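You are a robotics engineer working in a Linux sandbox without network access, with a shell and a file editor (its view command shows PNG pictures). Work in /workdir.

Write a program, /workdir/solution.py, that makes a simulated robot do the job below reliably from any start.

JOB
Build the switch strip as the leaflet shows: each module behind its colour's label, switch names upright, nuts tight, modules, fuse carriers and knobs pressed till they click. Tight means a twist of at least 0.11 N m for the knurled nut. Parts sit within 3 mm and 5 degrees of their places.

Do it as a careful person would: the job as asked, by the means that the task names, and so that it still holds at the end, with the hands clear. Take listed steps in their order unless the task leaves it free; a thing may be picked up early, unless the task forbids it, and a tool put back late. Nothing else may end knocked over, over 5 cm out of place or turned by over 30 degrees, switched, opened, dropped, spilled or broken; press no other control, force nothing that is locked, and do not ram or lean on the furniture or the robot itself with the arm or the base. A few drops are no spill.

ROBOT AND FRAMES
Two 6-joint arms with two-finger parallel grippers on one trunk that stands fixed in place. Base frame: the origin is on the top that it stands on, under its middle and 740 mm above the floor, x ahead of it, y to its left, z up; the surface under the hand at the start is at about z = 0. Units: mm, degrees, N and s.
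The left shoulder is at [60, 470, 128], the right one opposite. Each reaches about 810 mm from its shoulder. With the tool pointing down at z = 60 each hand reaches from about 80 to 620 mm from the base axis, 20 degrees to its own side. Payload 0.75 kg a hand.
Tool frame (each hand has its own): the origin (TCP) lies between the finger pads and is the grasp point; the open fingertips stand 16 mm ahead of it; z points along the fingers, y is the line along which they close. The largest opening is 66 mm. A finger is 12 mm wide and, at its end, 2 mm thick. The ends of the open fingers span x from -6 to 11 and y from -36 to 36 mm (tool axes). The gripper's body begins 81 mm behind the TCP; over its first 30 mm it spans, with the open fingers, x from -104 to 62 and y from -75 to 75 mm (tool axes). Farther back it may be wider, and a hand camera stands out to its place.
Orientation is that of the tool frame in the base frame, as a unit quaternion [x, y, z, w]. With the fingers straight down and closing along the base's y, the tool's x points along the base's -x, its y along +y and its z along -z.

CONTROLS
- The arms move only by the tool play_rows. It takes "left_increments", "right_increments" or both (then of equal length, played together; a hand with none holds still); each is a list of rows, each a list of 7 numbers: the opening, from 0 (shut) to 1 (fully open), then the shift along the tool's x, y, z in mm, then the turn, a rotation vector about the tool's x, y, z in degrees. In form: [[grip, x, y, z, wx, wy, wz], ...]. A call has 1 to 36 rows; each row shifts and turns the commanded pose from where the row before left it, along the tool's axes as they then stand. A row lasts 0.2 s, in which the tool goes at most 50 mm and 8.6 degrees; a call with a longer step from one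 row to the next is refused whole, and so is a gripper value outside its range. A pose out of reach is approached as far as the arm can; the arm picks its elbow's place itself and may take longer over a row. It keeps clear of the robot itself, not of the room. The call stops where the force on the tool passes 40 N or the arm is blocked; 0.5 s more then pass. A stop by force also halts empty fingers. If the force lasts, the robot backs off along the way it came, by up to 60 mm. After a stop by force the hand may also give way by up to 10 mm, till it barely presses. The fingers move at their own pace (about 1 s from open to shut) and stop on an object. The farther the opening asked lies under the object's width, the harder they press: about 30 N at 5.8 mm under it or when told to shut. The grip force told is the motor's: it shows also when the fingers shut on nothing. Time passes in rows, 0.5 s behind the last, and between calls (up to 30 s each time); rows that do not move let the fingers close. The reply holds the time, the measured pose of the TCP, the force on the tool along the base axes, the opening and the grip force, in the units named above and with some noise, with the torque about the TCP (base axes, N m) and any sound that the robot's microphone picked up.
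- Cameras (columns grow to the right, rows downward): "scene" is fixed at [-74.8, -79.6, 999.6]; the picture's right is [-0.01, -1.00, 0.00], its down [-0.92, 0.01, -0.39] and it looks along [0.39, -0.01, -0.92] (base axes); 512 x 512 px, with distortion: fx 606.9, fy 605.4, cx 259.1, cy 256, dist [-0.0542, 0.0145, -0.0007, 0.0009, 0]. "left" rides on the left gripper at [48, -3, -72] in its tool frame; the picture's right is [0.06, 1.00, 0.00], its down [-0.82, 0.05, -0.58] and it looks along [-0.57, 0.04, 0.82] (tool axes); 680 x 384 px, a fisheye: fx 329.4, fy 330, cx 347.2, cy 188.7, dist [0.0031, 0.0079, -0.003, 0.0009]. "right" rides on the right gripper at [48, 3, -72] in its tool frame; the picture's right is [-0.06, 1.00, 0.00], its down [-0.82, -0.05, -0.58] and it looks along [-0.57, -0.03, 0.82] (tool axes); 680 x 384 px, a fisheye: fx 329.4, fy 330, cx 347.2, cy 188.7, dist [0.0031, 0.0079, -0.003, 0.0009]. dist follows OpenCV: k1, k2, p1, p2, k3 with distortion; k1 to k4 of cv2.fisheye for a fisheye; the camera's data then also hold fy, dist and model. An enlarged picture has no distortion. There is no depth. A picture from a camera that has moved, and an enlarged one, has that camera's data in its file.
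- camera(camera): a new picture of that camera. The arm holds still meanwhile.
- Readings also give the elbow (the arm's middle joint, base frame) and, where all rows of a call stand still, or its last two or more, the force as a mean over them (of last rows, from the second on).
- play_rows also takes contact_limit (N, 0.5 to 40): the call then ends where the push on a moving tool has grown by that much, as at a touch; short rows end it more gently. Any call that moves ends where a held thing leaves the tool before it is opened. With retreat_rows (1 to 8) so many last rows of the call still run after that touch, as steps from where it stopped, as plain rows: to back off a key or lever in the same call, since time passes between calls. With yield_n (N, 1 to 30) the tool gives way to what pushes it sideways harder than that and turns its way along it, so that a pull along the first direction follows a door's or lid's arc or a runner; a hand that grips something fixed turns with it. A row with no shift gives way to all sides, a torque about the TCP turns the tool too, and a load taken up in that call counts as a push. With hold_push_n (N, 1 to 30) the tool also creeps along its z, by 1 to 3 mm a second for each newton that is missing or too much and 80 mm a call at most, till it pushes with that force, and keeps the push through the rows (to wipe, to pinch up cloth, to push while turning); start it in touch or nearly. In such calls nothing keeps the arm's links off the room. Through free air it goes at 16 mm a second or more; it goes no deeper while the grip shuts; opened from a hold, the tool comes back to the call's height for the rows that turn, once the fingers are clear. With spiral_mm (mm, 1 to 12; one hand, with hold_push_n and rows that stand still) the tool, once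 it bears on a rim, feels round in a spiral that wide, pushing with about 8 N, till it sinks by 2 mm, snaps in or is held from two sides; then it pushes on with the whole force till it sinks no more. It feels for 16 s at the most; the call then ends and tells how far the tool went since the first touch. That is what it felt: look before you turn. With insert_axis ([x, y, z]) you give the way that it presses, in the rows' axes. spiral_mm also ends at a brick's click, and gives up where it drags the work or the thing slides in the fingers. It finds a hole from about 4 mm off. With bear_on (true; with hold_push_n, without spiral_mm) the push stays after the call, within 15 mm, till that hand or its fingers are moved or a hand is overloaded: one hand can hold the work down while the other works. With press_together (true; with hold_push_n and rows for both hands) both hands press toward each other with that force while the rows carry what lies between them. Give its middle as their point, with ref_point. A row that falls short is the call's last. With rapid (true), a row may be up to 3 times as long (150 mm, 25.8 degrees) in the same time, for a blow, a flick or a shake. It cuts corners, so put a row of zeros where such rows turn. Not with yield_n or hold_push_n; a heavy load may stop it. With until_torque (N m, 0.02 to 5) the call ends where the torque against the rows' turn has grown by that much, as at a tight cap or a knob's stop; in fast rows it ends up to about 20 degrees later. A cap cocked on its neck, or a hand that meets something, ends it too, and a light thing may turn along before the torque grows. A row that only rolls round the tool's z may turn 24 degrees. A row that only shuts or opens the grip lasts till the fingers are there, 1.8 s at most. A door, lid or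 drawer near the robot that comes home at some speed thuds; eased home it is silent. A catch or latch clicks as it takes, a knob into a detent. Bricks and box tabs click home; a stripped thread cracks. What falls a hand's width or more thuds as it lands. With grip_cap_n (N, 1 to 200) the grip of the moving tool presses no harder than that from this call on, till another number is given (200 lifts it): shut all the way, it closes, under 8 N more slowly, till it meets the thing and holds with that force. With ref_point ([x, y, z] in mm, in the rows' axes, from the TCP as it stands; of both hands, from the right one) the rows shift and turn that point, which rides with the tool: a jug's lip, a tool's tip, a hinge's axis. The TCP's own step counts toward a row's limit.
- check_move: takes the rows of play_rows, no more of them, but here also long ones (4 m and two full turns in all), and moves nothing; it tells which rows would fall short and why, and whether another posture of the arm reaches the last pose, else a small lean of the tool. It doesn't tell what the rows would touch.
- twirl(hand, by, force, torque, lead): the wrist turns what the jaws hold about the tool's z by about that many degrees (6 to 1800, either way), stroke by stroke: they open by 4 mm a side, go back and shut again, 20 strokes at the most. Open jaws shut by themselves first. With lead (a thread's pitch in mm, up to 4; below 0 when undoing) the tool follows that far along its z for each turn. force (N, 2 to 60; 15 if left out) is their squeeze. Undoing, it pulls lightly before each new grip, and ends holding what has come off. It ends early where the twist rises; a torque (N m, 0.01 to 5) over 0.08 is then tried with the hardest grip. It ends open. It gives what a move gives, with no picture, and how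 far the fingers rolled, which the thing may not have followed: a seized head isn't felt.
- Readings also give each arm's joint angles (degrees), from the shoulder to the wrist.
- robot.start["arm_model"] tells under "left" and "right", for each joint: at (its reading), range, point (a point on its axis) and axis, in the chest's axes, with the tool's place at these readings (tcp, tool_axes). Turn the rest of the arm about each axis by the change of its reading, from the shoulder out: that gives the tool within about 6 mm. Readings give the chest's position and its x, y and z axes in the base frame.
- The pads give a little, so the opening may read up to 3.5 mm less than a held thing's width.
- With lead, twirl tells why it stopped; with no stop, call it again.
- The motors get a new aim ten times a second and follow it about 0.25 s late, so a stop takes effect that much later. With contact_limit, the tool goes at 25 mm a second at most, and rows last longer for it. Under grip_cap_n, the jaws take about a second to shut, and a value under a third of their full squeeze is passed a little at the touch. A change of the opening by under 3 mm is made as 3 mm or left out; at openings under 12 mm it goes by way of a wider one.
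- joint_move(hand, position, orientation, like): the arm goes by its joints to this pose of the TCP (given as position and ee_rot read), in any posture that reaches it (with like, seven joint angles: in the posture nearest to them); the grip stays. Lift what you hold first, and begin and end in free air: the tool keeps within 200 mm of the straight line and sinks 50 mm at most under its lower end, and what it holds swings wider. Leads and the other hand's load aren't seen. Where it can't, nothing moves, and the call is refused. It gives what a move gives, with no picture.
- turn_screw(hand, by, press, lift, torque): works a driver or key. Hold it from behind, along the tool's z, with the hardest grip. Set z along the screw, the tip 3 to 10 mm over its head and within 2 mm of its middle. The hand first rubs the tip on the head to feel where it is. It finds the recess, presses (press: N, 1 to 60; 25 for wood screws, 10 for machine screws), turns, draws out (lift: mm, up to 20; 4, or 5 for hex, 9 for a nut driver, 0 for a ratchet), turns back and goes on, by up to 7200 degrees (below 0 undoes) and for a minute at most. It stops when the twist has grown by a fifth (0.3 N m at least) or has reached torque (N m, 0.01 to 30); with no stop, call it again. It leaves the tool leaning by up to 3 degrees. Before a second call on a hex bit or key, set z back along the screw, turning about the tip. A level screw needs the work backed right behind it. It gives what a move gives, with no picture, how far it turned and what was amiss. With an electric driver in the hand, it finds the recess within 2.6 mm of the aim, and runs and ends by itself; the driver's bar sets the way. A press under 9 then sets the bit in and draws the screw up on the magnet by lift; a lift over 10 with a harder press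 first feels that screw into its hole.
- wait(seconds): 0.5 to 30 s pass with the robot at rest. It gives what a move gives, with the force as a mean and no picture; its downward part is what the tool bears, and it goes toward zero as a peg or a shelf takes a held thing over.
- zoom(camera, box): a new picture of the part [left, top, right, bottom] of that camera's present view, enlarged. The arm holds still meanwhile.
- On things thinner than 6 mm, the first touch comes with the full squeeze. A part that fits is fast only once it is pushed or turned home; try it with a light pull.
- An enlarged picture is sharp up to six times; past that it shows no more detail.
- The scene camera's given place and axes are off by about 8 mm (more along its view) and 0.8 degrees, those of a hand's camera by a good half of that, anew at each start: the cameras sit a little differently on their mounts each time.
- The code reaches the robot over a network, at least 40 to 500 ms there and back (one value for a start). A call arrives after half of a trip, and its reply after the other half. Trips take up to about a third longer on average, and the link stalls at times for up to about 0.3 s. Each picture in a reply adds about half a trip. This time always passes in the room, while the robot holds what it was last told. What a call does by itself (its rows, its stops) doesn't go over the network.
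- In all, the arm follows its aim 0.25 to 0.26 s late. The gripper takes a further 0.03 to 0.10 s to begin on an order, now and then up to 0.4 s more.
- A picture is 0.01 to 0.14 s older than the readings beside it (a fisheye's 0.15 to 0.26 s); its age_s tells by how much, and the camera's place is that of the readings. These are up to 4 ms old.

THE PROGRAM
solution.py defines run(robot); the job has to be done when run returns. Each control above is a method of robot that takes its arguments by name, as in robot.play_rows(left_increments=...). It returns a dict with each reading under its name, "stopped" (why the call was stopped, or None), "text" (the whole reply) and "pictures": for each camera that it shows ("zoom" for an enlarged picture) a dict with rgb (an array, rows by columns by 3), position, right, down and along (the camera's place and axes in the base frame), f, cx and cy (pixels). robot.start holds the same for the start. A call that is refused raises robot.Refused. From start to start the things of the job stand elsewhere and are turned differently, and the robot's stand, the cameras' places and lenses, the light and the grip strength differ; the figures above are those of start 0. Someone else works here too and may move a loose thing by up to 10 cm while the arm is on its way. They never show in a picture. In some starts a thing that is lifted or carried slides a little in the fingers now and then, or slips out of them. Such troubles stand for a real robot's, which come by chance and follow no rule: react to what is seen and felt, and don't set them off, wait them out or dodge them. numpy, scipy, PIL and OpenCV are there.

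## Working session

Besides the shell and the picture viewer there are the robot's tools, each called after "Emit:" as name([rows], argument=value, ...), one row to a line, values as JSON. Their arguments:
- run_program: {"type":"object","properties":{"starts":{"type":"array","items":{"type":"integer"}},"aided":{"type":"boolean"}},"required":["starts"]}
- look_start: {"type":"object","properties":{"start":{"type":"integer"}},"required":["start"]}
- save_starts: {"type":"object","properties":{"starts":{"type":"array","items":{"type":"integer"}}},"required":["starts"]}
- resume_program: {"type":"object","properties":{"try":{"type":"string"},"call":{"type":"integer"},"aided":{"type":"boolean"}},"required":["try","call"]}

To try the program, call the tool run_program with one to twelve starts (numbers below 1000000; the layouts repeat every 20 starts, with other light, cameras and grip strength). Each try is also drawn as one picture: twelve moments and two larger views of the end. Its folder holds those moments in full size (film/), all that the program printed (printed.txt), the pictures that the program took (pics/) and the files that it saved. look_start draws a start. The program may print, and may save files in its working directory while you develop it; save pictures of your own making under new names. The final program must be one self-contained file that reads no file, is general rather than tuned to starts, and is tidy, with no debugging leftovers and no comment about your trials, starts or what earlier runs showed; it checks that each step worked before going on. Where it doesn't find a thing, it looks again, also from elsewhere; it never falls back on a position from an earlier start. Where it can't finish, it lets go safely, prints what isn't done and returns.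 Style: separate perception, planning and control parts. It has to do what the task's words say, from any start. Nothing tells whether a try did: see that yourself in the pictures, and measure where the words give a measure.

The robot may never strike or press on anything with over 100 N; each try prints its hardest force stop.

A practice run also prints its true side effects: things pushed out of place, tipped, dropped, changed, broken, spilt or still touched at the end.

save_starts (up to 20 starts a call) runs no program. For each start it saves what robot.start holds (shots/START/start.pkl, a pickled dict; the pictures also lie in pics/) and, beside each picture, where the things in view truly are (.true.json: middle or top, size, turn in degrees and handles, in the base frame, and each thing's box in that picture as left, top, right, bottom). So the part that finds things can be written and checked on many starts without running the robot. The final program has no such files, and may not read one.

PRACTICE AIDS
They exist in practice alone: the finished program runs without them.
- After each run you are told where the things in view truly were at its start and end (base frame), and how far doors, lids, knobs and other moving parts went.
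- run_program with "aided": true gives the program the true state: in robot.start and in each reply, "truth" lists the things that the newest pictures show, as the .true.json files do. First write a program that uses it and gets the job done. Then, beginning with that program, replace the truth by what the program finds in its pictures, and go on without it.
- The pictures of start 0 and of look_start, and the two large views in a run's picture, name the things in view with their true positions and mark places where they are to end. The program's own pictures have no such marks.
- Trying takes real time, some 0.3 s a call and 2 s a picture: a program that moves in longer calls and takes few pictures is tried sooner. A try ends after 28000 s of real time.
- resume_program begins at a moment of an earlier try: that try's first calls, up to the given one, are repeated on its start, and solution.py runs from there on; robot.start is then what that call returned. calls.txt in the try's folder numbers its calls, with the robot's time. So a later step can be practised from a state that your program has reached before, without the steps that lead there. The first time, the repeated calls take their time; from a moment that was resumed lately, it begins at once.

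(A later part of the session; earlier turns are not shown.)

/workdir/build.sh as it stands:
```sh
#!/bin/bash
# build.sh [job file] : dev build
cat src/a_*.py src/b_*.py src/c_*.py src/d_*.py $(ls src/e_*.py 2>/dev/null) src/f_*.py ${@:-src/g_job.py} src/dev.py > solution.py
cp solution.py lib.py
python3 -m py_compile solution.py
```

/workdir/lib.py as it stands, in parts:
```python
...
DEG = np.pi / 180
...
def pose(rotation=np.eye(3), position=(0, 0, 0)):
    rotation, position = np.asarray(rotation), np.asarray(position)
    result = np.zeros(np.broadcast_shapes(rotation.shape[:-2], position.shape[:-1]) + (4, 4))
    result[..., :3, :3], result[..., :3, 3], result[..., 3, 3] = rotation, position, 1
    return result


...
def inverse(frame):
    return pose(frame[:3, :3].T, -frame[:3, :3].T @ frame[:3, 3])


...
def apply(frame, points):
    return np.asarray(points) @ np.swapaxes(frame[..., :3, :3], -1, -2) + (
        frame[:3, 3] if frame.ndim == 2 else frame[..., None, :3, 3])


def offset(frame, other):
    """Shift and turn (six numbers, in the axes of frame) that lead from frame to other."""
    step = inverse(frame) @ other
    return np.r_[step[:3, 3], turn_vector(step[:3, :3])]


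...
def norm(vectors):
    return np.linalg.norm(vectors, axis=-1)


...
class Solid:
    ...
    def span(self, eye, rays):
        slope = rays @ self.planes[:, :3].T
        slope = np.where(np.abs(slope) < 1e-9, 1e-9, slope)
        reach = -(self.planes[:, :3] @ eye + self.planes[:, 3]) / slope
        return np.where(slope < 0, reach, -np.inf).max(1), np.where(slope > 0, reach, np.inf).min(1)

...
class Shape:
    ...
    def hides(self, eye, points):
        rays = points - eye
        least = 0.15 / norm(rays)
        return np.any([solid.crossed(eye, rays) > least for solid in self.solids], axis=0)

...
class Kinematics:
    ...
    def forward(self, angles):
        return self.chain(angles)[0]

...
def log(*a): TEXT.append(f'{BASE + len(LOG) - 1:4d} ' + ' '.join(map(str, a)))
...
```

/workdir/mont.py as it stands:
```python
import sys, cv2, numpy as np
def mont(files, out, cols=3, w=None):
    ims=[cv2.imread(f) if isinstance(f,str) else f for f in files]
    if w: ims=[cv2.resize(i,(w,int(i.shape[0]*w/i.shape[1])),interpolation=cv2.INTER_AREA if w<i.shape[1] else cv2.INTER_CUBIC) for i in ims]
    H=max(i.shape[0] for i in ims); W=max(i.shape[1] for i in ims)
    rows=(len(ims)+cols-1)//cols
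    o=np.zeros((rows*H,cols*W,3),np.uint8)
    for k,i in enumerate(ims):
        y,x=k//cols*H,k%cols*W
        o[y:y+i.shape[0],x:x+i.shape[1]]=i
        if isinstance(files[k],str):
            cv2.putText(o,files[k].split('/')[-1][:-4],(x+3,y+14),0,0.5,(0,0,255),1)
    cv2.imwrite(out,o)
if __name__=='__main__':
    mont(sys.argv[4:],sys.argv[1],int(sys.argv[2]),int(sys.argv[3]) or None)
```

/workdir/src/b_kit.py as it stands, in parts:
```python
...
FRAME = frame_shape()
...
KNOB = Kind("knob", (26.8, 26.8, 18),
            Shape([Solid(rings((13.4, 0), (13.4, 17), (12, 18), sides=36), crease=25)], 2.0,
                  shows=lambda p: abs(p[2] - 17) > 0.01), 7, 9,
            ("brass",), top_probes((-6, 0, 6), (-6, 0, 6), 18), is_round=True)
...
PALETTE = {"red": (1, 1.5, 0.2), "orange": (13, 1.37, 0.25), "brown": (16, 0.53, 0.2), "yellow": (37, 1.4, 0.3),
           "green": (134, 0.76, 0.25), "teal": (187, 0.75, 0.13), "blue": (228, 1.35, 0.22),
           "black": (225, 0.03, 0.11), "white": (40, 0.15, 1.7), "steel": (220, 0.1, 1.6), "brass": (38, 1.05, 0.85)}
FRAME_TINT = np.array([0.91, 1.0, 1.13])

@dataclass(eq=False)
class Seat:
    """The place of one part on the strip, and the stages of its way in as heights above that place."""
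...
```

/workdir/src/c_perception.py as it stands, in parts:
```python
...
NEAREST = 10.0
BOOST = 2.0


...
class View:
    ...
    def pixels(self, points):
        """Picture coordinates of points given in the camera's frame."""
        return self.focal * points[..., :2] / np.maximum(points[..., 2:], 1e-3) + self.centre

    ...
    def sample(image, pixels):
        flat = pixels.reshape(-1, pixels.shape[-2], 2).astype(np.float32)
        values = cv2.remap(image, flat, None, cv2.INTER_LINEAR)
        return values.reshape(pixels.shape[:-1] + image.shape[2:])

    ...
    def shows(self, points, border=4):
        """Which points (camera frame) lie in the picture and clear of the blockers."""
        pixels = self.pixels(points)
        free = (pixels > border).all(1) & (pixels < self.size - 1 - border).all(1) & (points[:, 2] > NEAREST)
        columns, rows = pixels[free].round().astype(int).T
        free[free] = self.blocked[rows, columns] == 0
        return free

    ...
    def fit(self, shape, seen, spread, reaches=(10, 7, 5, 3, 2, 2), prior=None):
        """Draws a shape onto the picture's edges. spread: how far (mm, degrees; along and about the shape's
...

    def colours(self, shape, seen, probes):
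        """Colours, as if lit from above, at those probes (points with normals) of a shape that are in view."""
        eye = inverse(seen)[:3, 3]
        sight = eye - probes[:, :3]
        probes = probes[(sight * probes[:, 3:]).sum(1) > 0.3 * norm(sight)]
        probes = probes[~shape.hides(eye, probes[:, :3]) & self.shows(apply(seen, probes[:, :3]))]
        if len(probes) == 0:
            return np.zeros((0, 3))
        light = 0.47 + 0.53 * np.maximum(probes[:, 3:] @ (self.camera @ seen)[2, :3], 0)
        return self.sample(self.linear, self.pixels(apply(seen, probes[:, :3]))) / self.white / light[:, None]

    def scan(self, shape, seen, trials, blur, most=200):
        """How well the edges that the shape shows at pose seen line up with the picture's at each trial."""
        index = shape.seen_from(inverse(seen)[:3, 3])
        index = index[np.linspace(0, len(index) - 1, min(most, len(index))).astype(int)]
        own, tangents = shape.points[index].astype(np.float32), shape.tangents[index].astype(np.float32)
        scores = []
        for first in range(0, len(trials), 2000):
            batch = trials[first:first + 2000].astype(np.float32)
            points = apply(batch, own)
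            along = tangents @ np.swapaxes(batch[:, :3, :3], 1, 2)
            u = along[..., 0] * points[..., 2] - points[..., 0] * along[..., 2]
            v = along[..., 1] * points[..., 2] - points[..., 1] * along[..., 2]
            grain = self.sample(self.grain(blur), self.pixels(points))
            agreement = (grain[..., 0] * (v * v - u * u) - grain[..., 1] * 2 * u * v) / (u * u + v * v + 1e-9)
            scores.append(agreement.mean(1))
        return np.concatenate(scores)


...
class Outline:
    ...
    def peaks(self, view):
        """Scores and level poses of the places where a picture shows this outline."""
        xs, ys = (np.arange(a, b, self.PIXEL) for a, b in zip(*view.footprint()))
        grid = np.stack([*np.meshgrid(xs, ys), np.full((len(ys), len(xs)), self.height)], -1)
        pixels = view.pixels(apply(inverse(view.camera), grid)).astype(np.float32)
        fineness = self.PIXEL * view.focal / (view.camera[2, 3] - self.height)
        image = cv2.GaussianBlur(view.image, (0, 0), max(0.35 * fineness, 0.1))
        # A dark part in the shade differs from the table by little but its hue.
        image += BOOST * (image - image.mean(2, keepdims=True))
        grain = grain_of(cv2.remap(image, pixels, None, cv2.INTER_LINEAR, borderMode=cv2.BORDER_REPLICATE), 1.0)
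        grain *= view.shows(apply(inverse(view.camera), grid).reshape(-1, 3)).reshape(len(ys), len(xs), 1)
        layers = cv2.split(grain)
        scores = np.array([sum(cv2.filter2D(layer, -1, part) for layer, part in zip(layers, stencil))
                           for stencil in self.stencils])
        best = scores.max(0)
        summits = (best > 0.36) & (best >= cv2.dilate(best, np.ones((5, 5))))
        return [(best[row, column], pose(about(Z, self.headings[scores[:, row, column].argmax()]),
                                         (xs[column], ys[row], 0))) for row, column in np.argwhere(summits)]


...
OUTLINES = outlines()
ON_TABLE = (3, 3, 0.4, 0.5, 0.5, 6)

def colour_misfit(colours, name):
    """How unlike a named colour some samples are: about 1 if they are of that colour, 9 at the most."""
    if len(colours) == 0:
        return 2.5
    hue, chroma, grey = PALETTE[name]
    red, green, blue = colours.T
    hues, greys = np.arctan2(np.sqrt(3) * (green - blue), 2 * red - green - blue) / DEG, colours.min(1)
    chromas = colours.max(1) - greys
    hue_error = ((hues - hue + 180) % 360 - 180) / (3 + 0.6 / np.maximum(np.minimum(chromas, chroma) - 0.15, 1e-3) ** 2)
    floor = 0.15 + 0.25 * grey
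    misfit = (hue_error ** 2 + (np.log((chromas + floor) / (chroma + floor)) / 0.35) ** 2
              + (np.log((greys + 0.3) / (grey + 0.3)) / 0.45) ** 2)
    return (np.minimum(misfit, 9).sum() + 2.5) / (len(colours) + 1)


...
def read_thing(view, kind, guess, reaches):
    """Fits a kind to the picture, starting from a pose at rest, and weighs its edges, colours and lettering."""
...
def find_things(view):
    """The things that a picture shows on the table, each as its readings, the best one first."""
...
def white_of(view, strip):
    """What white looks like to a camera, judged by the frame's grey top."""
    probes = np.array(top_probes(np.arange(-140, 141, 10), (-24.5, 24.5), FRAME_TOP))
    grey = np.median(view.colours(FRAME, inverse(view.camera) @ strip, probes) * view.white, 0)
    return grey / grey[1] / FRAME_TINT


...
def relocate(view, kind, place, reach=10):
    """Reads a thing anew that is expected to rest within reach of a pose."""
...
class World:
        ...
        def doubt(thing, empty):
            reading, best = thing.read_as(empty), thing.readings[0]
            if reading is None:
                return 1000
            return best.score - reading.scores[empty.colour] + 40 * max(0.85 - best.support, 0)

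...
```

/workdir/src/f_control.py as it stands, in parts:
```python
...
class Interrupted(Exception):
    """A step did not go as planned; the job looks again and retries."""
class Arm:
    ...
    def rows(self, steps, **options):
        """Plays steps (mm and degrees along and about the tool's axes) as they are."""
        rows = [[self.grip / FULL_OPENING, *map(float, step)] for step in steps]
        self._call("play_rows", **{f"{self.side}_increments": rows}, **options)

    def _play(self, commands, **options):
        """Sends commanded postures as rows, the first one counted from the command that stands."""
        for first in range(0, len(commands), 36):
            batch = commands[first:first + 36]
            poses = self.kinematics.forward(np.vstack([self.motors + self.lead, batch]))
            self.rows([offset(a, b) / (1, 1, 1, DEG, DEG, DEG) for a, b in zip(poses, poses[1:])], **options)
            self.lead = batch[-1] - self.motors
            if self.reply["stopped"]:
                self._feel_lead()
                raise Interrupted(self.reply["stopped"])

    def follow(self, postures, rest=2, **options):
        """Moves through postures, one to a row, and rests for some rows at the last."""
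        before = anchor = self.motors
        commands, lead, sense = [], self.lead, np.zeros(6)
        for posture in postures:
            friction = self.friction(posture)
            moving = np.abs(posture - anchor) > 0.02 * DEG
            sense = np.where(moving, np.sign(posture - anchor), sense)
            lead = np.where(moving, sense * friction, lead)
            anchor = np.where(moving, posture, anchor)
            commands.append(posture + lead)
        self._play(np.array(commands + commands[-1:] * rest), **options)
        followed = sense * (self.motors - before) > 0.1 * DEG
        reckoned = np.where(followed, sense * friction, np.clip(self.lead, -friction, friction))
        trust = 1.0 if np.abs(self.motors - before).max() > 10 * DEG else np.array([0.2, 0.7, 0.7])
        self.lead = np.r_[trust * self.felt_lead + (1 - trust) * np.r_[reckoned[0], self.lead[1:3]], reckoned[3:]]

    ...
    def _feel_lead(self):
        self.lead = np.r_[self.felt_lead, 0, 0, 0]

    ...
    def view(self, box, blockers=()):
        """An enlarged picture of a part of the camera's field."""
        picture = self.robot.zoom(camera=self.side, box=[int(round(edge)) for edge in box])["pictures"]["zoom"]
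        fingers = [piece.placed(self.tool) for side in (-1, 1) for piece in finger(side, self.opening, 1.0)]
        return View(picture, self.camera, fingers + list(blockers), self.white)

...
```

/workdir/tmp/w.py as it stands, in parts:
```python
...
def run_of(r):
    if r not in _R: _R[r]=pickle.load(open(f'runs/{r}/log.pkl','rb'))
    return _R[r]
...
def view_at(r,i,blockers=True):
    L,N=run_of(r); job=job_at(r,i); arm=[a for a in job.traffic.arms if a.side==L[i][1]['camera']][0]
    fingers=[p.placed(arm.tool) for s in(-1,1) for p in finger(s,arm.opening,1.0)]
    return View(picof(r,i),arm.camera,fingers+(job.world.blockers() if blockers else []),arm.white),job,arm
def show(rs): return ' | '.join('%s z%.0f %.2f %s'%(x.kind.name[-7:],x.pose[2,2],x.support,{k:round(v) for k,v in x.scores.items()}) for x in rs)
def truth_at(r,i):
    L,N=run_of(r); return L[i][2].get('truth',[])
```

```bash
cd /workdir && cat src/g_job.py src/dev.py; cat tmp/ed.py tmp/t.sh tmp/s.sh tmp/w.py tmp/i2.py
```

```text
# ======================================================================================================
# The job
# ======================================================================================================

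class Job:
    """Fills the seats in the leaflet's order. A seat that gives trouble is tried again after the rest of its step."""

    ROUNDS = 5

    def __init__(self, robot):
        self.world = World()
        self.traffic = Traffic(robot, self.world)
        self.lookout = Lookout(self.world, self.traffic)
        self.fitter = Fitter(self.world, self.traffic)
        self.steps = []
        self.last_seen = {}     # for each seat: where its part was last known to be
        self.fitting = {}       # for each seat: the move by which its part was brought to it
        self.shunned = []       # moves that have just failed

    def find(self, seat):
        """The thing for a seat, as a close look shows it."""
        world = self.world
        while (thing := world.thing_for(seat)) and not thing.checked:
            self.last_seen[seat] = thing.middle
            self.lookout.inspect(thing)
        if thing is None:
            log('search', seat)
            self.lookout.search(seat, self.last_seen.get(seat, world.strip[:3, 3]))
            thing = world.thing_for(seat)
        if thing is None:
            raise Interrupted("it is nowhere to be seen")
        reading = thing.read_as(seat)
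        thing.readings.sort(key=lambda one: one is not reading)
        return thing

    def plan(self, seat, thing):
        """The next move with a thing. Neighbours that seem to be in its way get a close look first."""
        world = self.world
        while True:
            move = plan_move(self.traffic.arms, Terrain(world, thing), seat.kind, thing.readings[0].pose,
                             world.strip @ seat.place, self.shunned)
            doubtful = [other for other in world.things
                        if not other.checked and norm(other.middle - thing.middle) < (70 if move else 150)]
            if not doubtful or thing not in world.things:
                break
            self.lookout.inspect(doubtful[0])
        if move is None or thing not in world.things:
            raise Interrupted("there is no way to take it")
        return move

    def fill(self, seat):
        """Brings a part into its seat, by way of the table if it has to be stood up, turned or passed on."""
        for _ in range(6):
            thing = self.find(seat)
            move = self.plan(seat, thing)
            say(f'== {seat} {"fit" if move.is_final else "stage"} {move.cost:.1f}', move.arm, thing.middle, move.target[:3, 3], 'pitch %.0f' % (np.arccos(np.clip(-(move.source @ move.grasp.tool)[2, 2], -1, 1)) / DEG))
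            thing.checked = False
            self.last_seen[seat] = thing.middle
            self.shunned.append(move)
            self.fitter.take(move, thing, seat.colour)
            if move.is_final:
                self.fitting[seat] = move
                self.fitter.fit(move, seat)
            else:
                self.fitter.put_down(move.arm, move.target)
            self.shunned.clear()
            if seat.filled:
                return
        raise Interrupted("it does not come to stand as it should")

    def fasten(self, seat):
        if seat.kind is NUT:
            seat.fast = self.fitter.tighten(seat)
        else:
            seat.fast = seat.kind is FASCIA or self.fitter.press_home(self.fitting[seat], seat)
        if not seat.fast:
            raise Interrupted("it does not come tight" if seat.kind is NUT else "it does not click")
        seat.height = 0.0

    def take_stock(self, seat):
        """After a mishap at a seat: sees whether its part is in it, and takes out one that sits badly."""
        move, place = self.fitting[seat], self.lookout.look_into(seat)
        if place is None:
            seat.height = None
            return
        if place[:3, 1] @ move.target[:3, 1] < 0 and not seat.kind.is_round:
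            place = place @ HALF_TURN
        seat.height = offset(move.target, place)[2]
        if seat.height > seat.lodged + 1:
            self.fitter.take_out(move, seat, move.target @ shift(z=seat.height))

    def complete(self, seat):
        if seat in self.fitting and (seat.filled or self.world.thing_for(seat) is None):
            self.take_stock(seat)
        if not seat.filled:
            if SEE: self.lookout.look_into(seat)
            self.fill(seat)
        self.fasten(seat)

    def recover(self, seat):
        for arm in list(self.traffic.out):
            if arm.load:
                self.last_seen[seat] = arm.tool[:3, 3] * (1, 1, 0)
            for _ in range(4):
                with contextlib.suppress(Interrupted):
                    self.fitter.recover(arm)
                    break

    def attempt(self, seat):
        try:
            self.complete(seat)
        except Interrupted as reason:
            print(f"{seat}: {reason}")
            log('!!!!', seat, reason)
            self.recover(seat)

    def survey(self):
        for _ in range(3):
            try:
                return self.lookout.open_up()
            except Interrupted as reason:
                print(f"survey: {reason}")
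                self.recover(None)
        return []

    def build(self):
        self.steps = self.steps or self.survey()
        for step in self.steps[:LAST_STEP]:
            for seat in step * self.ROUNDS:
                if not seat.fast:
                    checkpoint(self)
                    self.attempt(seat)
            if not all(seat.fast for seat in step):
                break
        checkpoint(self)

    def finish(self):
        """Parks both arms with open hands and tells what is left to do."""
        for arm in self.traffic.arms:
            with contextlib.suppress(Interrupted):
                self.traffic.park(arm)
        left = [str(seat) for step in self.steps for seat in step if not seat.fast] if self.steps else ["everything"]
        print("Not done: " + ", ".join(left) if left else "The switch strip is built.")


def run(robot):
    job = Job(robot)
    restore(job)
    job.build()
    job.finish()


# ---- development logging
import pickle, time, traceback, os
np.set_printoptions(precision=1, suppress=True, linewidth=170)
U = np.array([1, 1, 1, DEG, DEG, DEG])
LOG, NOTES, TEXT = [], [], []
LAST_STEP = 6
SEE = True
RESUME = open('/workdir/resume.txt').read().split() if os.path.exists('/workdir/resume.txt') else None
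BASE = int(RESUME[1]) if RESUME else 0
class Logged:
    def __init__(self, robot):
        self._r = robot; self.start = robot.start; self.Refused = robot.Refused
        if RESUME:
            self.start = {**pickle.load(open(f'/workdir/runs/{RESUME[0]}/log.pkl', 'rb'))[0][0][2], **{k: v for k, v in robot.start.items() if k not in ('pictures', 'arm_model')}}
            self.first = pickle.load(open(f'/workdir/runs/{RESUME[0]}/log.pkl', 'rb'))[0][0][2]
        LOG.append(('start', None, self.first if RESUME else robot.start))
    def __getattr__(self, name):
        f = getattr(self._r, name)
        def call(**kw):
            try:
                r = f(**kw)
            except self.Refused as e:
                LOG.append((name, kw, dict(refused=str(e)))); raise
            lite = dict(r); lite['pictures'] = {c: {k: v for k, v in p.items() if k != 'rgb'} for c, p in r['pictures'].items()}
            LOG.append((name, kw, lite))
            return r
        return call
def note(*a): NOTES.append((len(LOG) - 1,) + a)
def log(*a): TEXT.append(f'{BASE + len(LOG) - 1:4d} ' + ' '.join(map(str, a)))
def say(tag, arm, *a):
    r = arm.reply; t = [l[:200] for l in r['text'].split('\n') if not l.startswith(('heard', 'left_', 'right_', 'right joints', 'left joints', 'chest', 'clock', 'stopped', 'truth'))]
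    log(tag, arm.side[0], *a, 'F', arm.force, 'op', arm.opening, (r.get('stopped') or '')[:90], r.get('heard') or '', *t)
def trace(tag, view, kind, place, *a):
    log(tag, *a); note(tag, kind.name, view.camera, place)
    im = np.clip(view.image, 0, 255).astype(np.uint8)[:, :, ::-1].copy()
    for p in view.edge_points(kind.shape, inverse(view.camera) @ place)[1]: cv2.circle(im, (int(p[0] * 16), int(p[1] * 16)), 16, (255, 0, 255), -1, cv2.LINE_AA, 4)
    cv2.imwrite(f'o{BASE + len(LOG) - 1:04d}_{tag}.jpg', im)
KINDS = {k.name: k for k in SMALL_KINDS + (FASCIA,)}
def checkpoint(job):
    w = job.world
    note('state', BASE + len(LOG) - 1, dict(strip=w.strip, leaflet=w.leaflet, filled=[(s.height, s.fast) for s in w.seats], out=[a.side for a in job.traffic.out],
         things=[[(r.kind.name, r.pose, r.support, r.scores) for r in t.readings] for t in w.things],
         arms={a.side: (a.model.errors.copy(), a.model.stated_mount, a.white, a.lead.copy(), a.grip) for a in job.traffic.arms}))
    log('checkpoint')
def load_state(job, s):
    w = job.world; w.strip, w.leaflet = s['strip'], s['leaflet']
    job.steps = leaflet_steps(dict(zip(LEAFLET_COLOURS, POCKETS))); w.seats = sum(job.steps, [])
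    for seat, f in zip(w.seats, s['filled']): seat.height, seat.fast = f if isinstance(f, tuple) else (0.0 if f else None, f)
    w.things = [Thing([Reading(KINDS[r[0]], *r[1:]) for r in t]) for t in s['things']]
    job.traffic.out = {a for a in job.traffic.arms if a.side in s['out']}
    for a in job.traffic.arms: a.model.errors, a.model.stated_mount, a.white, a.lead, a.grip = s['arms'][a.side]
def restore(job):
    if RESUME:
        load_state(job, [n[3] for n in pickle.load(open(f'/workdir/runs/{RESUME[0]}/log.pkl', 'rb'))[1] if n[1] == 'state' and n[2] <= BASE][-1])
_run = run
def run(robot):
    t = time.process_time()
    try:
        _run(Logged(robot))
    except Exception:
        print(traceback.format_exc()[-700:])
    pickle.dump((LOG, NOTES), open('log.pkl', 'wb'))
    open('text.txt', 'w').write('\n'.join(TEXT) + '\n')
    print('cpu %.0f' % (time.process_time() - t))
K,P,D_,E_,C,G,DEV=['/workdir/src/'+n for n in('b_kit.py','c_perception.py','d_arm.py','e_plan.py','f_control.py','g_job.py','dev.py')]
def sub(f,a,b):
    s=open(f).read(); assert s.count(a)==1,(f,a,s.count(a)); open(f,'w').write(s.replace(a,b))
def span(f,a,b,new):
    """replace from the start of a up to the start of b"""
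    s=open(f).read(); assert s.count(a)==1,(f,a,s.count(a)); i=s.index(a); j=s.index(b,i+1) if b else len(s); open(f,'w').write(s[:i]+new+s[j:])
#!/bin/bash
# t.sh RUN [grep pattern] 
r=${1:-$(ls runs | tail -1)}
sed 's/stopped in row [0-9]* ([a-z]* hand): //; s/the [a-z]* tool went since the first touch//; s/, or is held from two sides; the com//' runs/$r/text.txt | grep -E "${2:-.}" | cut -c1-${3:-200}
#!/bin/bash
# s.sh RUNPREFIX : troubles of each start
for r in $(ls runs | grep "^$1" | sort -t t -k3 -n); do echo "## $r: moves $(tmp/t.sh $r '==' | wc -l) felt $(tmp/t.sh $r ' felt' | wc -l) lined $(tmp/t.sh $r lined | wc -l) strokes $(tmp/t.sh $r stroke | wc -l) maxbear $(tmp/t.sh $r 'bear[0-9]' | grep -o 'bear[0-9]*' | sort | tail -1) $(grep -oE 'thud|crack' runs/$r/text.txt | sort | uniq -c | tr '\n' ' ')"; tmp/t.sh $r '!!!!|search' 150; done
from tmp.u import *
import lib
_R={}
def run_of(r):
    if r not in _R: _R[r]=pickle.load(open(f'runs/{r}/log.pkl','rb'))
    return _R[r]
def job_at(r,i):
    L,N=run_of(r)
    class R: start=L[0][2]
    job=Job(R); load_state(job,[n[3] for n in N if n[1]=='state' and n[2]<=i][-1])
    for a in job.traffic.arms: a._read([l[2] for l in L[:i+1] if l[0] in('play_rows','start') and 'refused' not in l[2]][-1])
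    return job
def view_at(r,i,blockers=True):
    L,N=run_of(r); job=job_at(r,i); arm=[a for a in job.traffic.arms if a.side==L[i][1]['camera']][0]
    fingers=[p.placed(arm.tool) for s in(-1,1) for p in finger(s,arm.opening,1.0)]
    return View(picof(r,i),arm.camera,fingers+(job.world.blockers() if blockers else []),arm.white),job,arm
def show(rs): return ' | '.join('%s z%.0f %.2f %s'%(x.kind.name[-7:],x.pose[2,2],x.support,{k:round(v) for k,v in x.scores.items()}) for x in rs)
def truth_at(r,i):
    L,N=run_of(r); return L[i][2].get('truth',[])
# i2.py RUN... : find_things on all inspect views against the truth
from tmp.w import *
import time
KN={'switch':SWITCH,'lamp':LAMP,'holder':HOLDER,'dimmer module':DIMMER,'carrier':CARRIER,'nut':NUT,'knob':KNOB}
def kc(t):
    k=[v for n,v in KN.items() if n in t['name']][0]; c=t['name'].split()[0]
    return k,c if c in k.colours else k.colours[0]
def judge(rs,t):
    k,c=kc(t); x=rs[0]; bad=[]
    if x.kind is not k: bad.append('KIND')
    elif max(x.scores,key=x.scores.get)!=c: bad.append('COLOUR')
    if abs(np.degrees(np.arccos(np.clip(x.pose[2,2],-1,1)))-t['tilt'])>20: bad.append('TILT')
    elif k in(SWITCH,CARRIER) and t['tilt']<20 and abs((heading(x.pose)-t['yaw']+180)%360-180)>20: bad.append('YAW')
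    return bad
if __name__=='__main__':
  n=0; t0=time.time()
  if 'B' in os.environ: lib.BOOST=float(os.environ['B'])
  for r in sys.argv[1:]:
    L,N=run_of(r)
    for note in N:
        if note[1]!='inspect': continue
        i,mid=note[0],note[6]; T=[t for t in truth_at(r,i) if 'fascia' not in t['name'] and 'leaflet' not in t['name'] and t['foot_top_z'][0]<3]
        v,job,arm=view_at(r,i); F=find_things(v)
        for rs in F:
            if min([norm(rs[0].middle[:2]-t['centre'][:2]) for t in T]+[99])>22: print(r,i,'GHOST',rs[0].middle,show(rs[:1]))
        t=min(T,key=lambda t:norm(mid[:2]-t['centre'][:2]),default=None)
        if t is None or norm(mid[:2]-t['centre'][:2])>22: continue
        n+=1; rs=[rs for rs in F if norm(rs[0].middle-mid)<12]
        if not rs: print(r,i,'MISSED',t['name'],t['tilt']); continue
        rs=rs[0]; bad=judge(rs,t); al=sorted([s for x in rs for s in x.scores.values()])
        if bad or al[-1]<45 or len(al)>1 and al[-1]-al[-2]<8 and rs[0].kind is not KNOB: print(r,i,bad,t['name'],t['tilt'],show(rs[:2]))
  print(n,'views %.0f s'%(time.time()-t0))
```

```bash
cd /workdir && python3 - <<'E'
from tmp.ed import *
span(C,'''    def _play(self, commands''','''    def follow(''','''    def _play(self, commands, **options):
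        """Sends commanded postures as rows, the first one counted from the command that stands."""
        while len(commands):
            standing = self.motors + self.lead
            gap = offset(*self.kinematics.forward([standing, commands[0]]))
            count = int(max(norm(gap[:3]) / 45, norm(gap[3:]) / (8 * DEG))) + 1
            batch, commands = np.split(np.vstack([np.linspace(standing, commands[0], count + 1), commands[1:]]), [37])
            poses = self.kinematics.forward(batch)
            self.rows([offset(a, b) / (1, 1, 1, DEG, DEG, DEG) for a, b in zip(poses, poses[1:])], **options)
            self.lead = batch[-1] - self.motors
            if self.reply["stopped"]:
                self._feel_lead()
                raise Interrupted(self.reply["stopped"])

''')
E
./build.sh && cat tmp/v.py && cat tmp/u.py && python3 -m tmp.v 030_start5:1203 030_start7:172 030_start7:825 030_start8:843
```

```text
# v.py RUN:call[:x,y,z[:half]] ... crops of zoom pictures
from tmp.u import *
ims=[]
for a in sys.argv[1:]:
    a=a.split(':'); r,i=a[0],int(a[1]); p=picof(r,i); im=p['rgb'][:,:,::-1].copy()
    if len(a)>2:
        L,N=pickle.load(open(f'runs/{r}/log.pkl','rb')); n=[n for n in N if n[0]==i and n[1]!='state'][0]
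        cam,mid=(n[3],n[6]) if n[1]=='inspect' else (n[3],n[4][:3,3])
        c=View(p,cam).pixels(apply(inverse(cam),mid)); h=int(a[2])
        im=cv2.getRectSubPix(im,(2*h,2*h),tuple(map(float,c)))
    im=cv2.resize(im,(400,400),interpolation=cv2.INTER_CUBIC); cv2.putText(im,r[4:]+':'+a[1],(5,20),0,.6,(0,0,0),2); ims.append(im)
mont(ims,'tmp/a.png',min(4,len(ims)),400)
import sys; sys.path.insert(0,'.')
from lib import *
import json,glob
from mont import mont
def loadpic(f):
    p=json.load(open(f[:-4]+'.json')); p['rgb']=cv2.imread(f)[:,:,::-1].copy()
    for k in('position','right','down','along'): p[k]=np.array(p[k])
    return p
def loadrun(r):
    L,N=pickle.load(open(f'runs/{r}/log.pkl','rb'))
    class R: start=L[0][2]
    arms={h:Arm(R,h) for h in('left','right')}
    return L,N,arms
def picof(r,i,L=None,_c={}):
    if r not in _c:
        L=pickle.load(open(f"runs/{r}/log.pkl","rb"))[0]; fs=sorted(glob.glob(f"runs/{r}/pics/*_zoom.png"),key=lambda f:int(f.split("/")[-1].split("_")[0])); ii=[k for k,l in enumerate(L) if l[0]=="zoom" and "refused" not in l[2]]; _c[r]=dict(zip(ii[::-1],fs[::-1]))
    return loadpic(_c[r][i])
def drawv(v,items,scale=1):
    im=np.clip(v.image,0,255).astype(np.uint8)[:,:,::-1].copy()
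    if scale!=1: im=cv2.resize(im,None,fx=scale,fy=scale,interpolation=cv2.INTER_CUBIC)
    for k,(sh,seen) in enumerate(items):
        i,px,n=v.edge_points(sh,seen)
        for p in (px+.5)*scale-.5: cv2.circle(im,(int(p[0]*16),int(p[1]*16)),12,[(0,0,255),(0,255,0),(255,0,255),(255,255,0)][k%4],-1,cv2.LINE_AA,4)
    return im
def replay(r,_c={}):
    if r in _c: return _c[r]
    L,N,arms=loadrun(r); a=arms['right']; cal=Calibration([x.model for x in arms.values()])
    for k in [k for k,l in enumerate(L) if l[0]=='zoom'][:6]:
        a._read([l[2] for l in L[:k] if l[0]=='play_rows'][-1]); v=mkview(a,picof(r,k))
        if not cal.sightings: m=find_long_part(v,FRAME,np.arange(220,460,4),np.arange(-300,160,4),np.arange(-99,-80,3),(20,20,20,5,5,5))
        else: f=cal.frame; m=find_long_part(v,FRAME,f[0,3]+np.arange(-20,21,4),f[1,3]+np.arange(-20,21,4),heading(f)+np.arange(-3,4,3),(20,20,20,5,5,5),5)
        cal.add_frame(a.model,a.motors,m)
    def view(i):
        a._read([l[2] for l in L[:i] if l[0]=='play_rows'][-1]); return mkview(a,picof(r,i))
    _c[r]=L,a,cal,view
    return _c[r]
```

View /workdir/tmp/a.png

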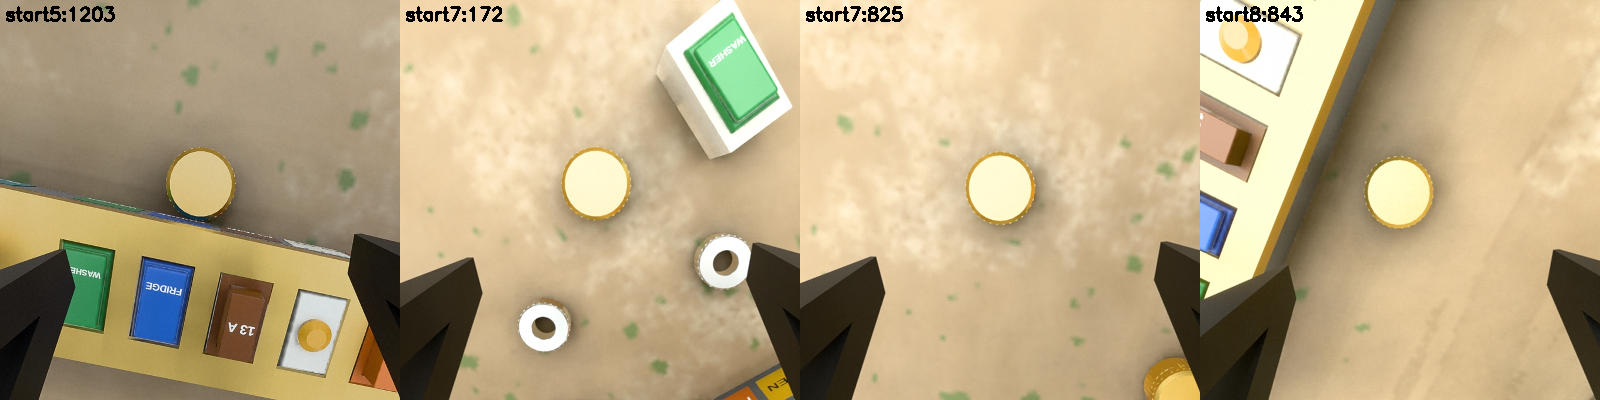

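```bash
cd /workdir && cat > tmp/k1.py <<'E'
from tmp.w import *
for r in sys.argv[1:]:
    L,N=run_of(r)
    for note in N:
        if note[1]!='inspect': continue
        i,mid=note[0],note[6]
        T=[t for t in truth_at(r,i) if 'knob' in t['name'] and t['foot_top_z'][0]<3 and norm(mid[:2]-t['centre'][:2])<22]
        if not T: continue
        v,job,arm=view_at(r,i)
        x=relocate(v,KNOB,pose(position=(*mid[:2],0)))
        seen=inverse(v.camera)@x.pose
        m=v.fit(KNOB.shape,seen,ON_TABLE,(3,2))
        c=v.colours(KNOB.shape,seen,KNOB.paint); med=np.median(c,0)
        pk=[round(float(s),2) for o in OUTLINES for s,p in o.peaks(v) if o.rests[0][0] is KNOB and len(o.headings)==1 and norm(p[:2,3]-mid[:2])<6]
        print(r,i,'sup %.2f n %d misfit %.1f score %.0f'%(x.support,m.count,colour_misfit(c,'brass'),x.score),np.round(med,2).tolist(),'hue %.0f'%(np.arctan2(3**.5*(med[1]-med[2]),2*med[0]-med[1]-med[2])/DEG),pk, np.round(v.white,2).tolist())
E
python3 -m tmp.k1 029_start1 029_start2 030_start4 030_start5 030_start6 030_start7 030_start8 030_start9
```

```text
029_start1 459 sup 1.00 n 36 misfit 0.8 score 77 [1.88, 1.59, 1.13] hue 37 [0.89, 0.89] [0.39, 0.37, 0.33]
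029_start1 677 sup 1.00 n 36 misfit 0.6 score 82 [1.89, 1.57, 1.06] hue 37 [0.89, 0.89] [0.48, 0.45, 0.4]
029_start2 111 sup 0.99 n 36 misfit 1.3 score 71 [2.54, 1.93, 0.88] hue 39 [0.88, 0.9] [0.39, 0.42, 0.48]
029_start2 599 sup 1.00 n 36 misfit 1.6 score 65 [2.56, 1.87, 0.76] hue 38 [0.88, 0.9] [0.34, 0.34, 0.37]
030_start4 607 sup 1.00 n 36 misfit 3.9 score 29 [2.07, 1.83, 1.13] hue 45 [0.89, 0.9] [0.48, 0.44, 0.39]
030_start4 738 sup 1.00 n 36 misfit 0.5 score 82 [2.17, 1.73, 1.07] hue 37 [] [0.41, 0.38, 0.33]
030_start5 411 sup 1.00 n 32 misfit 3.0 score 39 [2.98, 2.13, 0.76] hue 38 [0.83, 0.75] [0.25, 0.27, 0.27]
030_start5 1148 sup 1.00 n 36 misfit 0.6 score 82 [2.08, 1.57, 0.75] hue 38 [0.88, 0.9] [0.35, 0.37, 0.38]
030_start5 1184 sup 1.00 n 34 misfit 1.3 score 68 [2.37, 1.71, 0.74] hue 36 [0.85, 0.78] [0.34, 0.36, 0.37]
030_start5 1191 sup 1.00 n 36 misfit 1.3 score 71 [2.37, 1.73, 0.75] hue 37 [0.83, 0.74] [0.34, 0.36, 0.37]
030_start5 1198 sup 1.00 n 33 misfit 1.4 score 65 [2.38, 1.73, 0.74] hue 37 [0.84, 0.77] [0.26, 0.28, 0.29]
030_start5 1203 sup 1.00 n 34 misfit 1.3 score 68 [2.4, 1.76, 0.79] hue 37 [0.83, 0.75] [0.3, 0.32, 0.32]
030_start5 1220 sup 1.00 n 36 misfit 1.0 score 75 [2.47, 1.89, 0.94] hue 38 [0.88, 0.88] [0.28, 0.3, 0.31]
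030_start6 146 sup 0.98 n 36 misfit 3.3 score 37 [1.6, 1.47, 1.16] hue 44 [0.91, 0.93] [0.62, 0.67, 0.72]
030_start6 595 sup 1.00 n 36 misfit 0.8 score 78 [2.21, 1.78, 1.16] hue 36 [0.89, 0.91] [0.43, 0.47, 0.48]
030_start7 172 sup 1.00 n 36 misfit 4.2 score 24 [1.71, 1.62, 1.26] hue 49 [0.91, 0.92] [0.58, 0.59, 0.52]
030_start7 384 sup 1.00 n 36 misfit 1.1 score 73 [2.3, 1.91, 1.37] hue 36 [0.9, 0.91] [0.41, 0.41, 0.36]
030_start7 571 sup 0.99 n 36 misfit 3.3 score 38 [1.83, 1.7, 1.3] hue 46 [0.89, 0.85] [0.54, 0.55, 0.48]
030_start7 825 sup 1.00 n 36 misfit 4.7 score 17 [1.66, 1.6, 1.24] hue 52 [0.9, 0.9] [0.6, 0.6, 0.53]
030_start7 833 sup 0.99 n 36 misfit 1.7 score 64 [1.89, 1.61, 1.25] hue 35 [0.9, 0.9] [0.5, 0.5, 0.44]
030_start8 328 sup 1.00 n 36 misfit 0.4 score 84 [2.16, 1.7, 0.94] hue 38 [0.87, 0.9] [0.46, 0.47, 0.41]
030_start8 843 sup 1.00 n 36 misfit 8.3 score -43 [1.92, 1.86, 1.28] hue 55 [0.91, 0.92] [0.52, 0.53, 0.46]
030_start8 857 sup 1.00 n 36 misfit 3.8 score 30 [2.01, 1.81, 1.2] hue 46 [0.91, 0.91] [0.49, 0.5, 0.44]
030_start9 105 sup 1.00 n 36 misfit 0.7 score 80 [2.42, 1.93, 1.15] hue 37 [0.89, 0.91] [0.37, 0.38, 0.37]
```

```bash
cd /workdir && python3 - <<'E'
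from tmp.ed import *
span(P,'''    def colours(self, shape, seen, probes):''','''    def scan(''','''    def colours(self, shape, seen, probes):
        """Colours, as if lit from above, at those probes (points with normals) of a shape that are in view.

        Three more columns tell which channels are burnt out."""
        eye = inverse(seen)[:3, 3]
        sight = eye - probes[:, :3]
        probes = probes[(sight * probes[:, 3:]).sum(1) > 0.3 * norm(sight)]
        probes = probes[~shape.hides(eye, probes[:, :3]) & self.shows(apply(seen, probes[:, :3]))]
        if len(probes) == 0:
            return np.zeros((0, 6))
        light = 0.47 + 0.53 * np.maximum(probes[:, 3:] @ (self.camera @ seen)[2, :3], 0)
        values = self.sample(self.linear, self.pixels(apply(seen, probes[:, :3])))
        return np.c_[values / self.white / light[:, None], values > 0.94]

''')
span(P,'''def colour_misfit(colours, name):''','''@dataclass(eq=False)
class Reading''','''def colour_misfit(samples, name):
    """How unlike a named colour some samples are: about 1 if they are of that colour, 9 at the most."""
    if len(samples) == 0:
        return 2.5
    hue, chroma, grey = PALETTE[name]
    colours, burnt = samples[:, :3], samples[:, 3:]
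    greys, pure = colours.min(1), np.cos((hue - np.array([0, 120, 240])) * DEG)
    colours = np.maximum(colours, burnt * (greys[:, None] + chroma * (pure - pure.min()) / np.ptp(pure)))
    red, green, blue = colours.T
    hues, chromas = np.arctan2(np.sqrt(3) * (green - blue), 2 * red - green - blue) / DEG, colours.max(1) - greys
    hue_spread = 3 + 0.6 / np.maximum(np.minimum(chromas, chroma) - 0.15, 1e-3) ** 2
    floor = 0.15 + 0.25 * grey
    misfit = ((((hues - hue + 180) % 360 - 180) / hue_spread) ** 2
              + (np.log((chromas + floor) / (chroma + floor)) / 0.35) ** 2
              + (np.log((greys + 0.3) / (grey + 0.3)) / 0.45) ** 2)
    return (np.minimum(misfit, 9).sum() + 2.5) / (len(samples) + 1)


''')
sub(P,"grey = np.median(view.colours(FRAME, inverse(view.camera) @ strip, probes) * view.white, 0)","grey = np.median(view.colours(FRAME, inverse(view.camera) @ strip, probes)[:, :3] * view.white, 0)")
sub(K,'"brass": (38, 1.05, 0.85)','"brass": (38, 1.25, 0.9)')
sub(P,"BOOST = 2.0\n","HUE_BOOST = 2.0\n")
sub(P,"image += BOOST *","image += HUE_BOOST *")
E
sed -i 's/med=np.median(c,0)/med=np.median(c,0)[:3]/' tmp/k1.py
./build.sh && python3 -m tmp.k1 030_start4 030_start5 030_start6 030_start7 030_start8 | cut -c1-70; cat > tmp/k2.py <<'E'
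from tmp.w import *
r,i='030_start5',1203
v,job,arm=view_at(r,i); back=inverse(v.camera)
L,N=run_of(r); mid=[n for n in N if n[0]==i and n[1]=='inspect'][0][6]; print(mid, [(t['name'],t['centre']) for t in truth_at(r,i) if 'knob' in t['name']], job.world.strip[:3,3])
for o in OUTLINES:
    for s,p in o.peaks(v):
        if norm(p[:2,3]-mid[:2])<15: print(o.rests[0][0].name,round(float(s),2),p[:3,3],v.shows(apply(back@p,o.rim)).mean(),v.shows(apply(back,apply(p,Z*o.height/2)[None])))
for rs in find_things(v): print(rs[0].middle,show(rs))
E
python3 -m tmp.k2
```

```text
030_start4 607 sup 1.00 n 36 misfit 2.0 score 60 [2.07, 1.83, 1.13] hu
030_start4 738 sup 1.00 n 36 misfit 0.6 score 82 [2.17, 1.73, 1.07] hu
030_start5 411 sup 1.00 n 32 misfit 2.0 score 55 [2.98, 2.13, 0.76] hu
030_start5 1148 sup 1.00 n 36 misfit 0.4 score 85 [2.08, 1.57, 0.75] h
030_start5 1184 sup 1.00 n 34 misfit 0.8 score 75 [2.37, 1.71, 0.74] h
030_start5 1191 sup 1.00 n 36 misfit 0.8 score 78 [2.37, 1.73, 0.75] h
030_start5 1198 sup 1.00 n 33 misfit 0.9 score 73 [2.38, 1.73, 0.74] h
030_start5 1203 sup 1.00 n 34 misfit 0.8 score 76 [2.4, 1.76, 0.79] hu
030_start5 1220 sup 1.00 n 36 misfit 0.5 score 83 [2.47, 1.89, 0.94] h
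030_start6 146 sup 0.98 n 36 misfit 0.4 score 83 [1.6, 1.47, 1.16] hue
030_start6 595 sup 1.00 n 36 misfit 5.5 score 4 [2.21, 1.78, 1.16] hue
030_start7 172 sup 1.00 n 36 misfit 1.4 score 68 [1.71, 1.62, 1.26] hu
030_start7 384 sup 1.00 n 36 misfit 2.0 score 59 [2.3, 1.91, 1.37] hue
030_start7 571 sup 0.99 n 36 misfit 8.3 score -43 [1.83, 1.7, 1.3] hue
030_start7 825 sup 1.00 n 36 misfit 0.5 score 83 [1.66, 1.6, 1.24] hue
030_start7 833 sup 0.99 n 36 misfit 3.6 score 33 [1.89, 1.61, 1.25] hu
030_start8 328 sup 1.00 n 36 misfit 0.6 score 81 [2.16, 1.7, 0.94] hue
030_start8 843 sup 1.00 n 36 misfit 0.5 score 82 [1.92, 1.86, 1.28] hu
030_start8 857 sup 1.00 n 36 misfit 6.3 score -10 [2.01, 1.81, 1.2] hu
[ 257.  -201.3    9. ] [('dimmer knob', [257.0, -201.0, 9.0]), ('dimmer knob', [300.0, -280.0, 66.0])] [ 299.8 -150.6    0. ]
fuse carrier 0.46 [ 256.8 -201.5    0. ] 1.0 [ True]
nut 0.69 [ 256.8 -201.5    0. ] 1.0 [ True]
knob 0.83 [ 255.6 -201.5    0. ] 1.0 [ True]
knob 0.75 [ 255.6 -200.2    0. ] 0.9333333333333333 [ True]
```

```bash
cd /workdir && python3 - <<'E'
from tmp.ed import *
span(P,'''def colour_misfit(samples, name):''','''@dataclass(eq=False)
class Reading''','''def colour_misfit(samples, name):
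    """How unlike a named colour some samples are: about 1 if they are of that colour, 9 at the most."""
    if len(samples) == 0:
        return 2.5
    hue, chroma, grey = PALETTE[name]
    # A burnt-out channel is given the benefit of the doubt.
    pure = 1 + np.cos((hue - np.array([0, 120, 240])) * DEG)
    colours = samples[:, :3] + np.multiply.outer((0, 0.05, 0.1, 0.2, 0.35), samples[:, 3:] * pure)
    red, green, blue = np.moveaxis(colours, -1, 0)
    hues = np.arctan2(np.sqrt(3) * (green - blue), 2 * red - green - blue) / DEG
    greys, chromas = colours.min(-1), np.ptp(colours, axis=-1)
    hue_spread = 3 + 0.6 / np.maximum(np.minimum(chromas, chroma) - 0.15, 1e-3) ** 2
    floor = 0.15 + 0.25 * grey
    misfits = ((((hues - hue + 180) % 360 - 180) / hue_spread) ** 2
               + (np.log((chromas + floor) / (chroma + floor)) / 0.35) ** 2
               + (np.log((greys + 0.3) / (grey + 0.3)) / 0.45) ** 2)
    return (np.minimum(misfits.min(0), 9).sum() + 2.5) / (len(samples) + 1)


''')
E
./build.sh && python3 -m tmp.k1 030_start4 030_start5 030_start6 030_start7 030_start8 | cut -c1-60; cat >> tmp/k2.py <<'E'
for o in OUTLINES:
    for s,p in o.peaks(v):
        if norm(p[:2,3]-mid[:2])<15:
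            reach=int(np.clip(2.5*v.focal/apply(back,p[:3,3])[2],4,12))
            for k,rest in o.rests:
                x=read_thing(v,k,p@rest,(reach,reach//2+1,3,2)); print(reach,show([x]),x.pose[:3,3])
E
python3 -m tmp.k2
```

```text
030_start4 607 sup 1.00 n 36 misfit 0.5 score 83 [2.07, 1.83
030_start4 738 sup 1.00 n 36 misfit 0.6 score 82 [2.17, 1.73
030_start5 411 sup 1.00 n 32 misfit 2.0 score 55 [2.98, 2.13
030_start5 1148 sup 1.00 n 36 misfit 0.4 score 85 [2.08, 1.5
030_start5 1184 sup 1.00 n 34 misfit 0.8 score 75 [2.37, 1.7
030_start5 1191 sup 1.00 n 36 misfit 0.8 score 78 [2.37, 1.7
030_start5 1198 sup 1.00 n 33 misfit 0.9 score 73 [2.38, 1.7
030_start5 1203 sup 1.00 n 34 misfit 0.8 score 76 [2.4, 1.76
030_start5 1220 sup 1.00 n 36 misfit 0.5 score 83 [2.47, 1.8
030_start6 146 sup 0.98 n 36 misfit 1.1 score 72 [1.6, 1.47,
030_start6 595 sup 1.00 n 36 misfit 0.9 score 77 [2.21, 1.78
030_start7 172 sup 1.00 n 36 misfit 2.6 score 49 [1.71, 1.62
030_start7 384 sup 1.00 n 36 misfit 1.3 score 70 [2.3, 1.91,
030_start7 571 sup 0.99 n 36 misfit 2.2 score 55 [1.83, 1.7,
030_start7 825 sup 1.00 n 36 misfit 3.4 score 36 [1.66, 1.6,
030_start7 833 sup 0.99 n 36 misfit 2.3 score 54 [1.89, 1.61
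030_start8 328 sup 1.00 n 36 misfit 0.3 score 86 [2.16, 1.7,
030_start8 843 sup 1.00 n 36 misfit 7.1 score -23 [1.92, 1.8
030_start8 857 sup 1.00 n 36 misfit 0.8 score 78 [2.01, 1.81
[ 257.  -201.3    9. ] [('dimmer knob', [257.0, -201.0, 9.0]), ('dimmer knob', [300.0, -280.0, 66.0])] [ 299.8 -150.6    0. ]
fuse carrier 0.46 [ 256.8 -201.5    0. ] 1.0 [ True]
nut 0.69 [ 256.8 -201.5    0. ] 1.0 [ True]
knob 0.83 [ 255.6 -201.5    0. ] 1.0 [ True]
knob 0.75 [ 255.6 -200.2    0. ] 0.9333333333333333 [ True]
9 carrier z0 0.24 {'orange': -91, 'brown': -91} [ 256.8 -215.     5.4]
9 carrier z-0 0.25 {'orange': -91, 'brown': -91} [ 256.9 -187.5    5.4]
9 nut z1 0.14 {'steel': -106} [ 256.8 -202.6    0. ]
9 knob z1 0.41 {'brass': 37} [ 255.6 -201.3    0. ]
9 knob z-1 0.35 {'brass': -20} [ 255.9 -200.    18. ]
```

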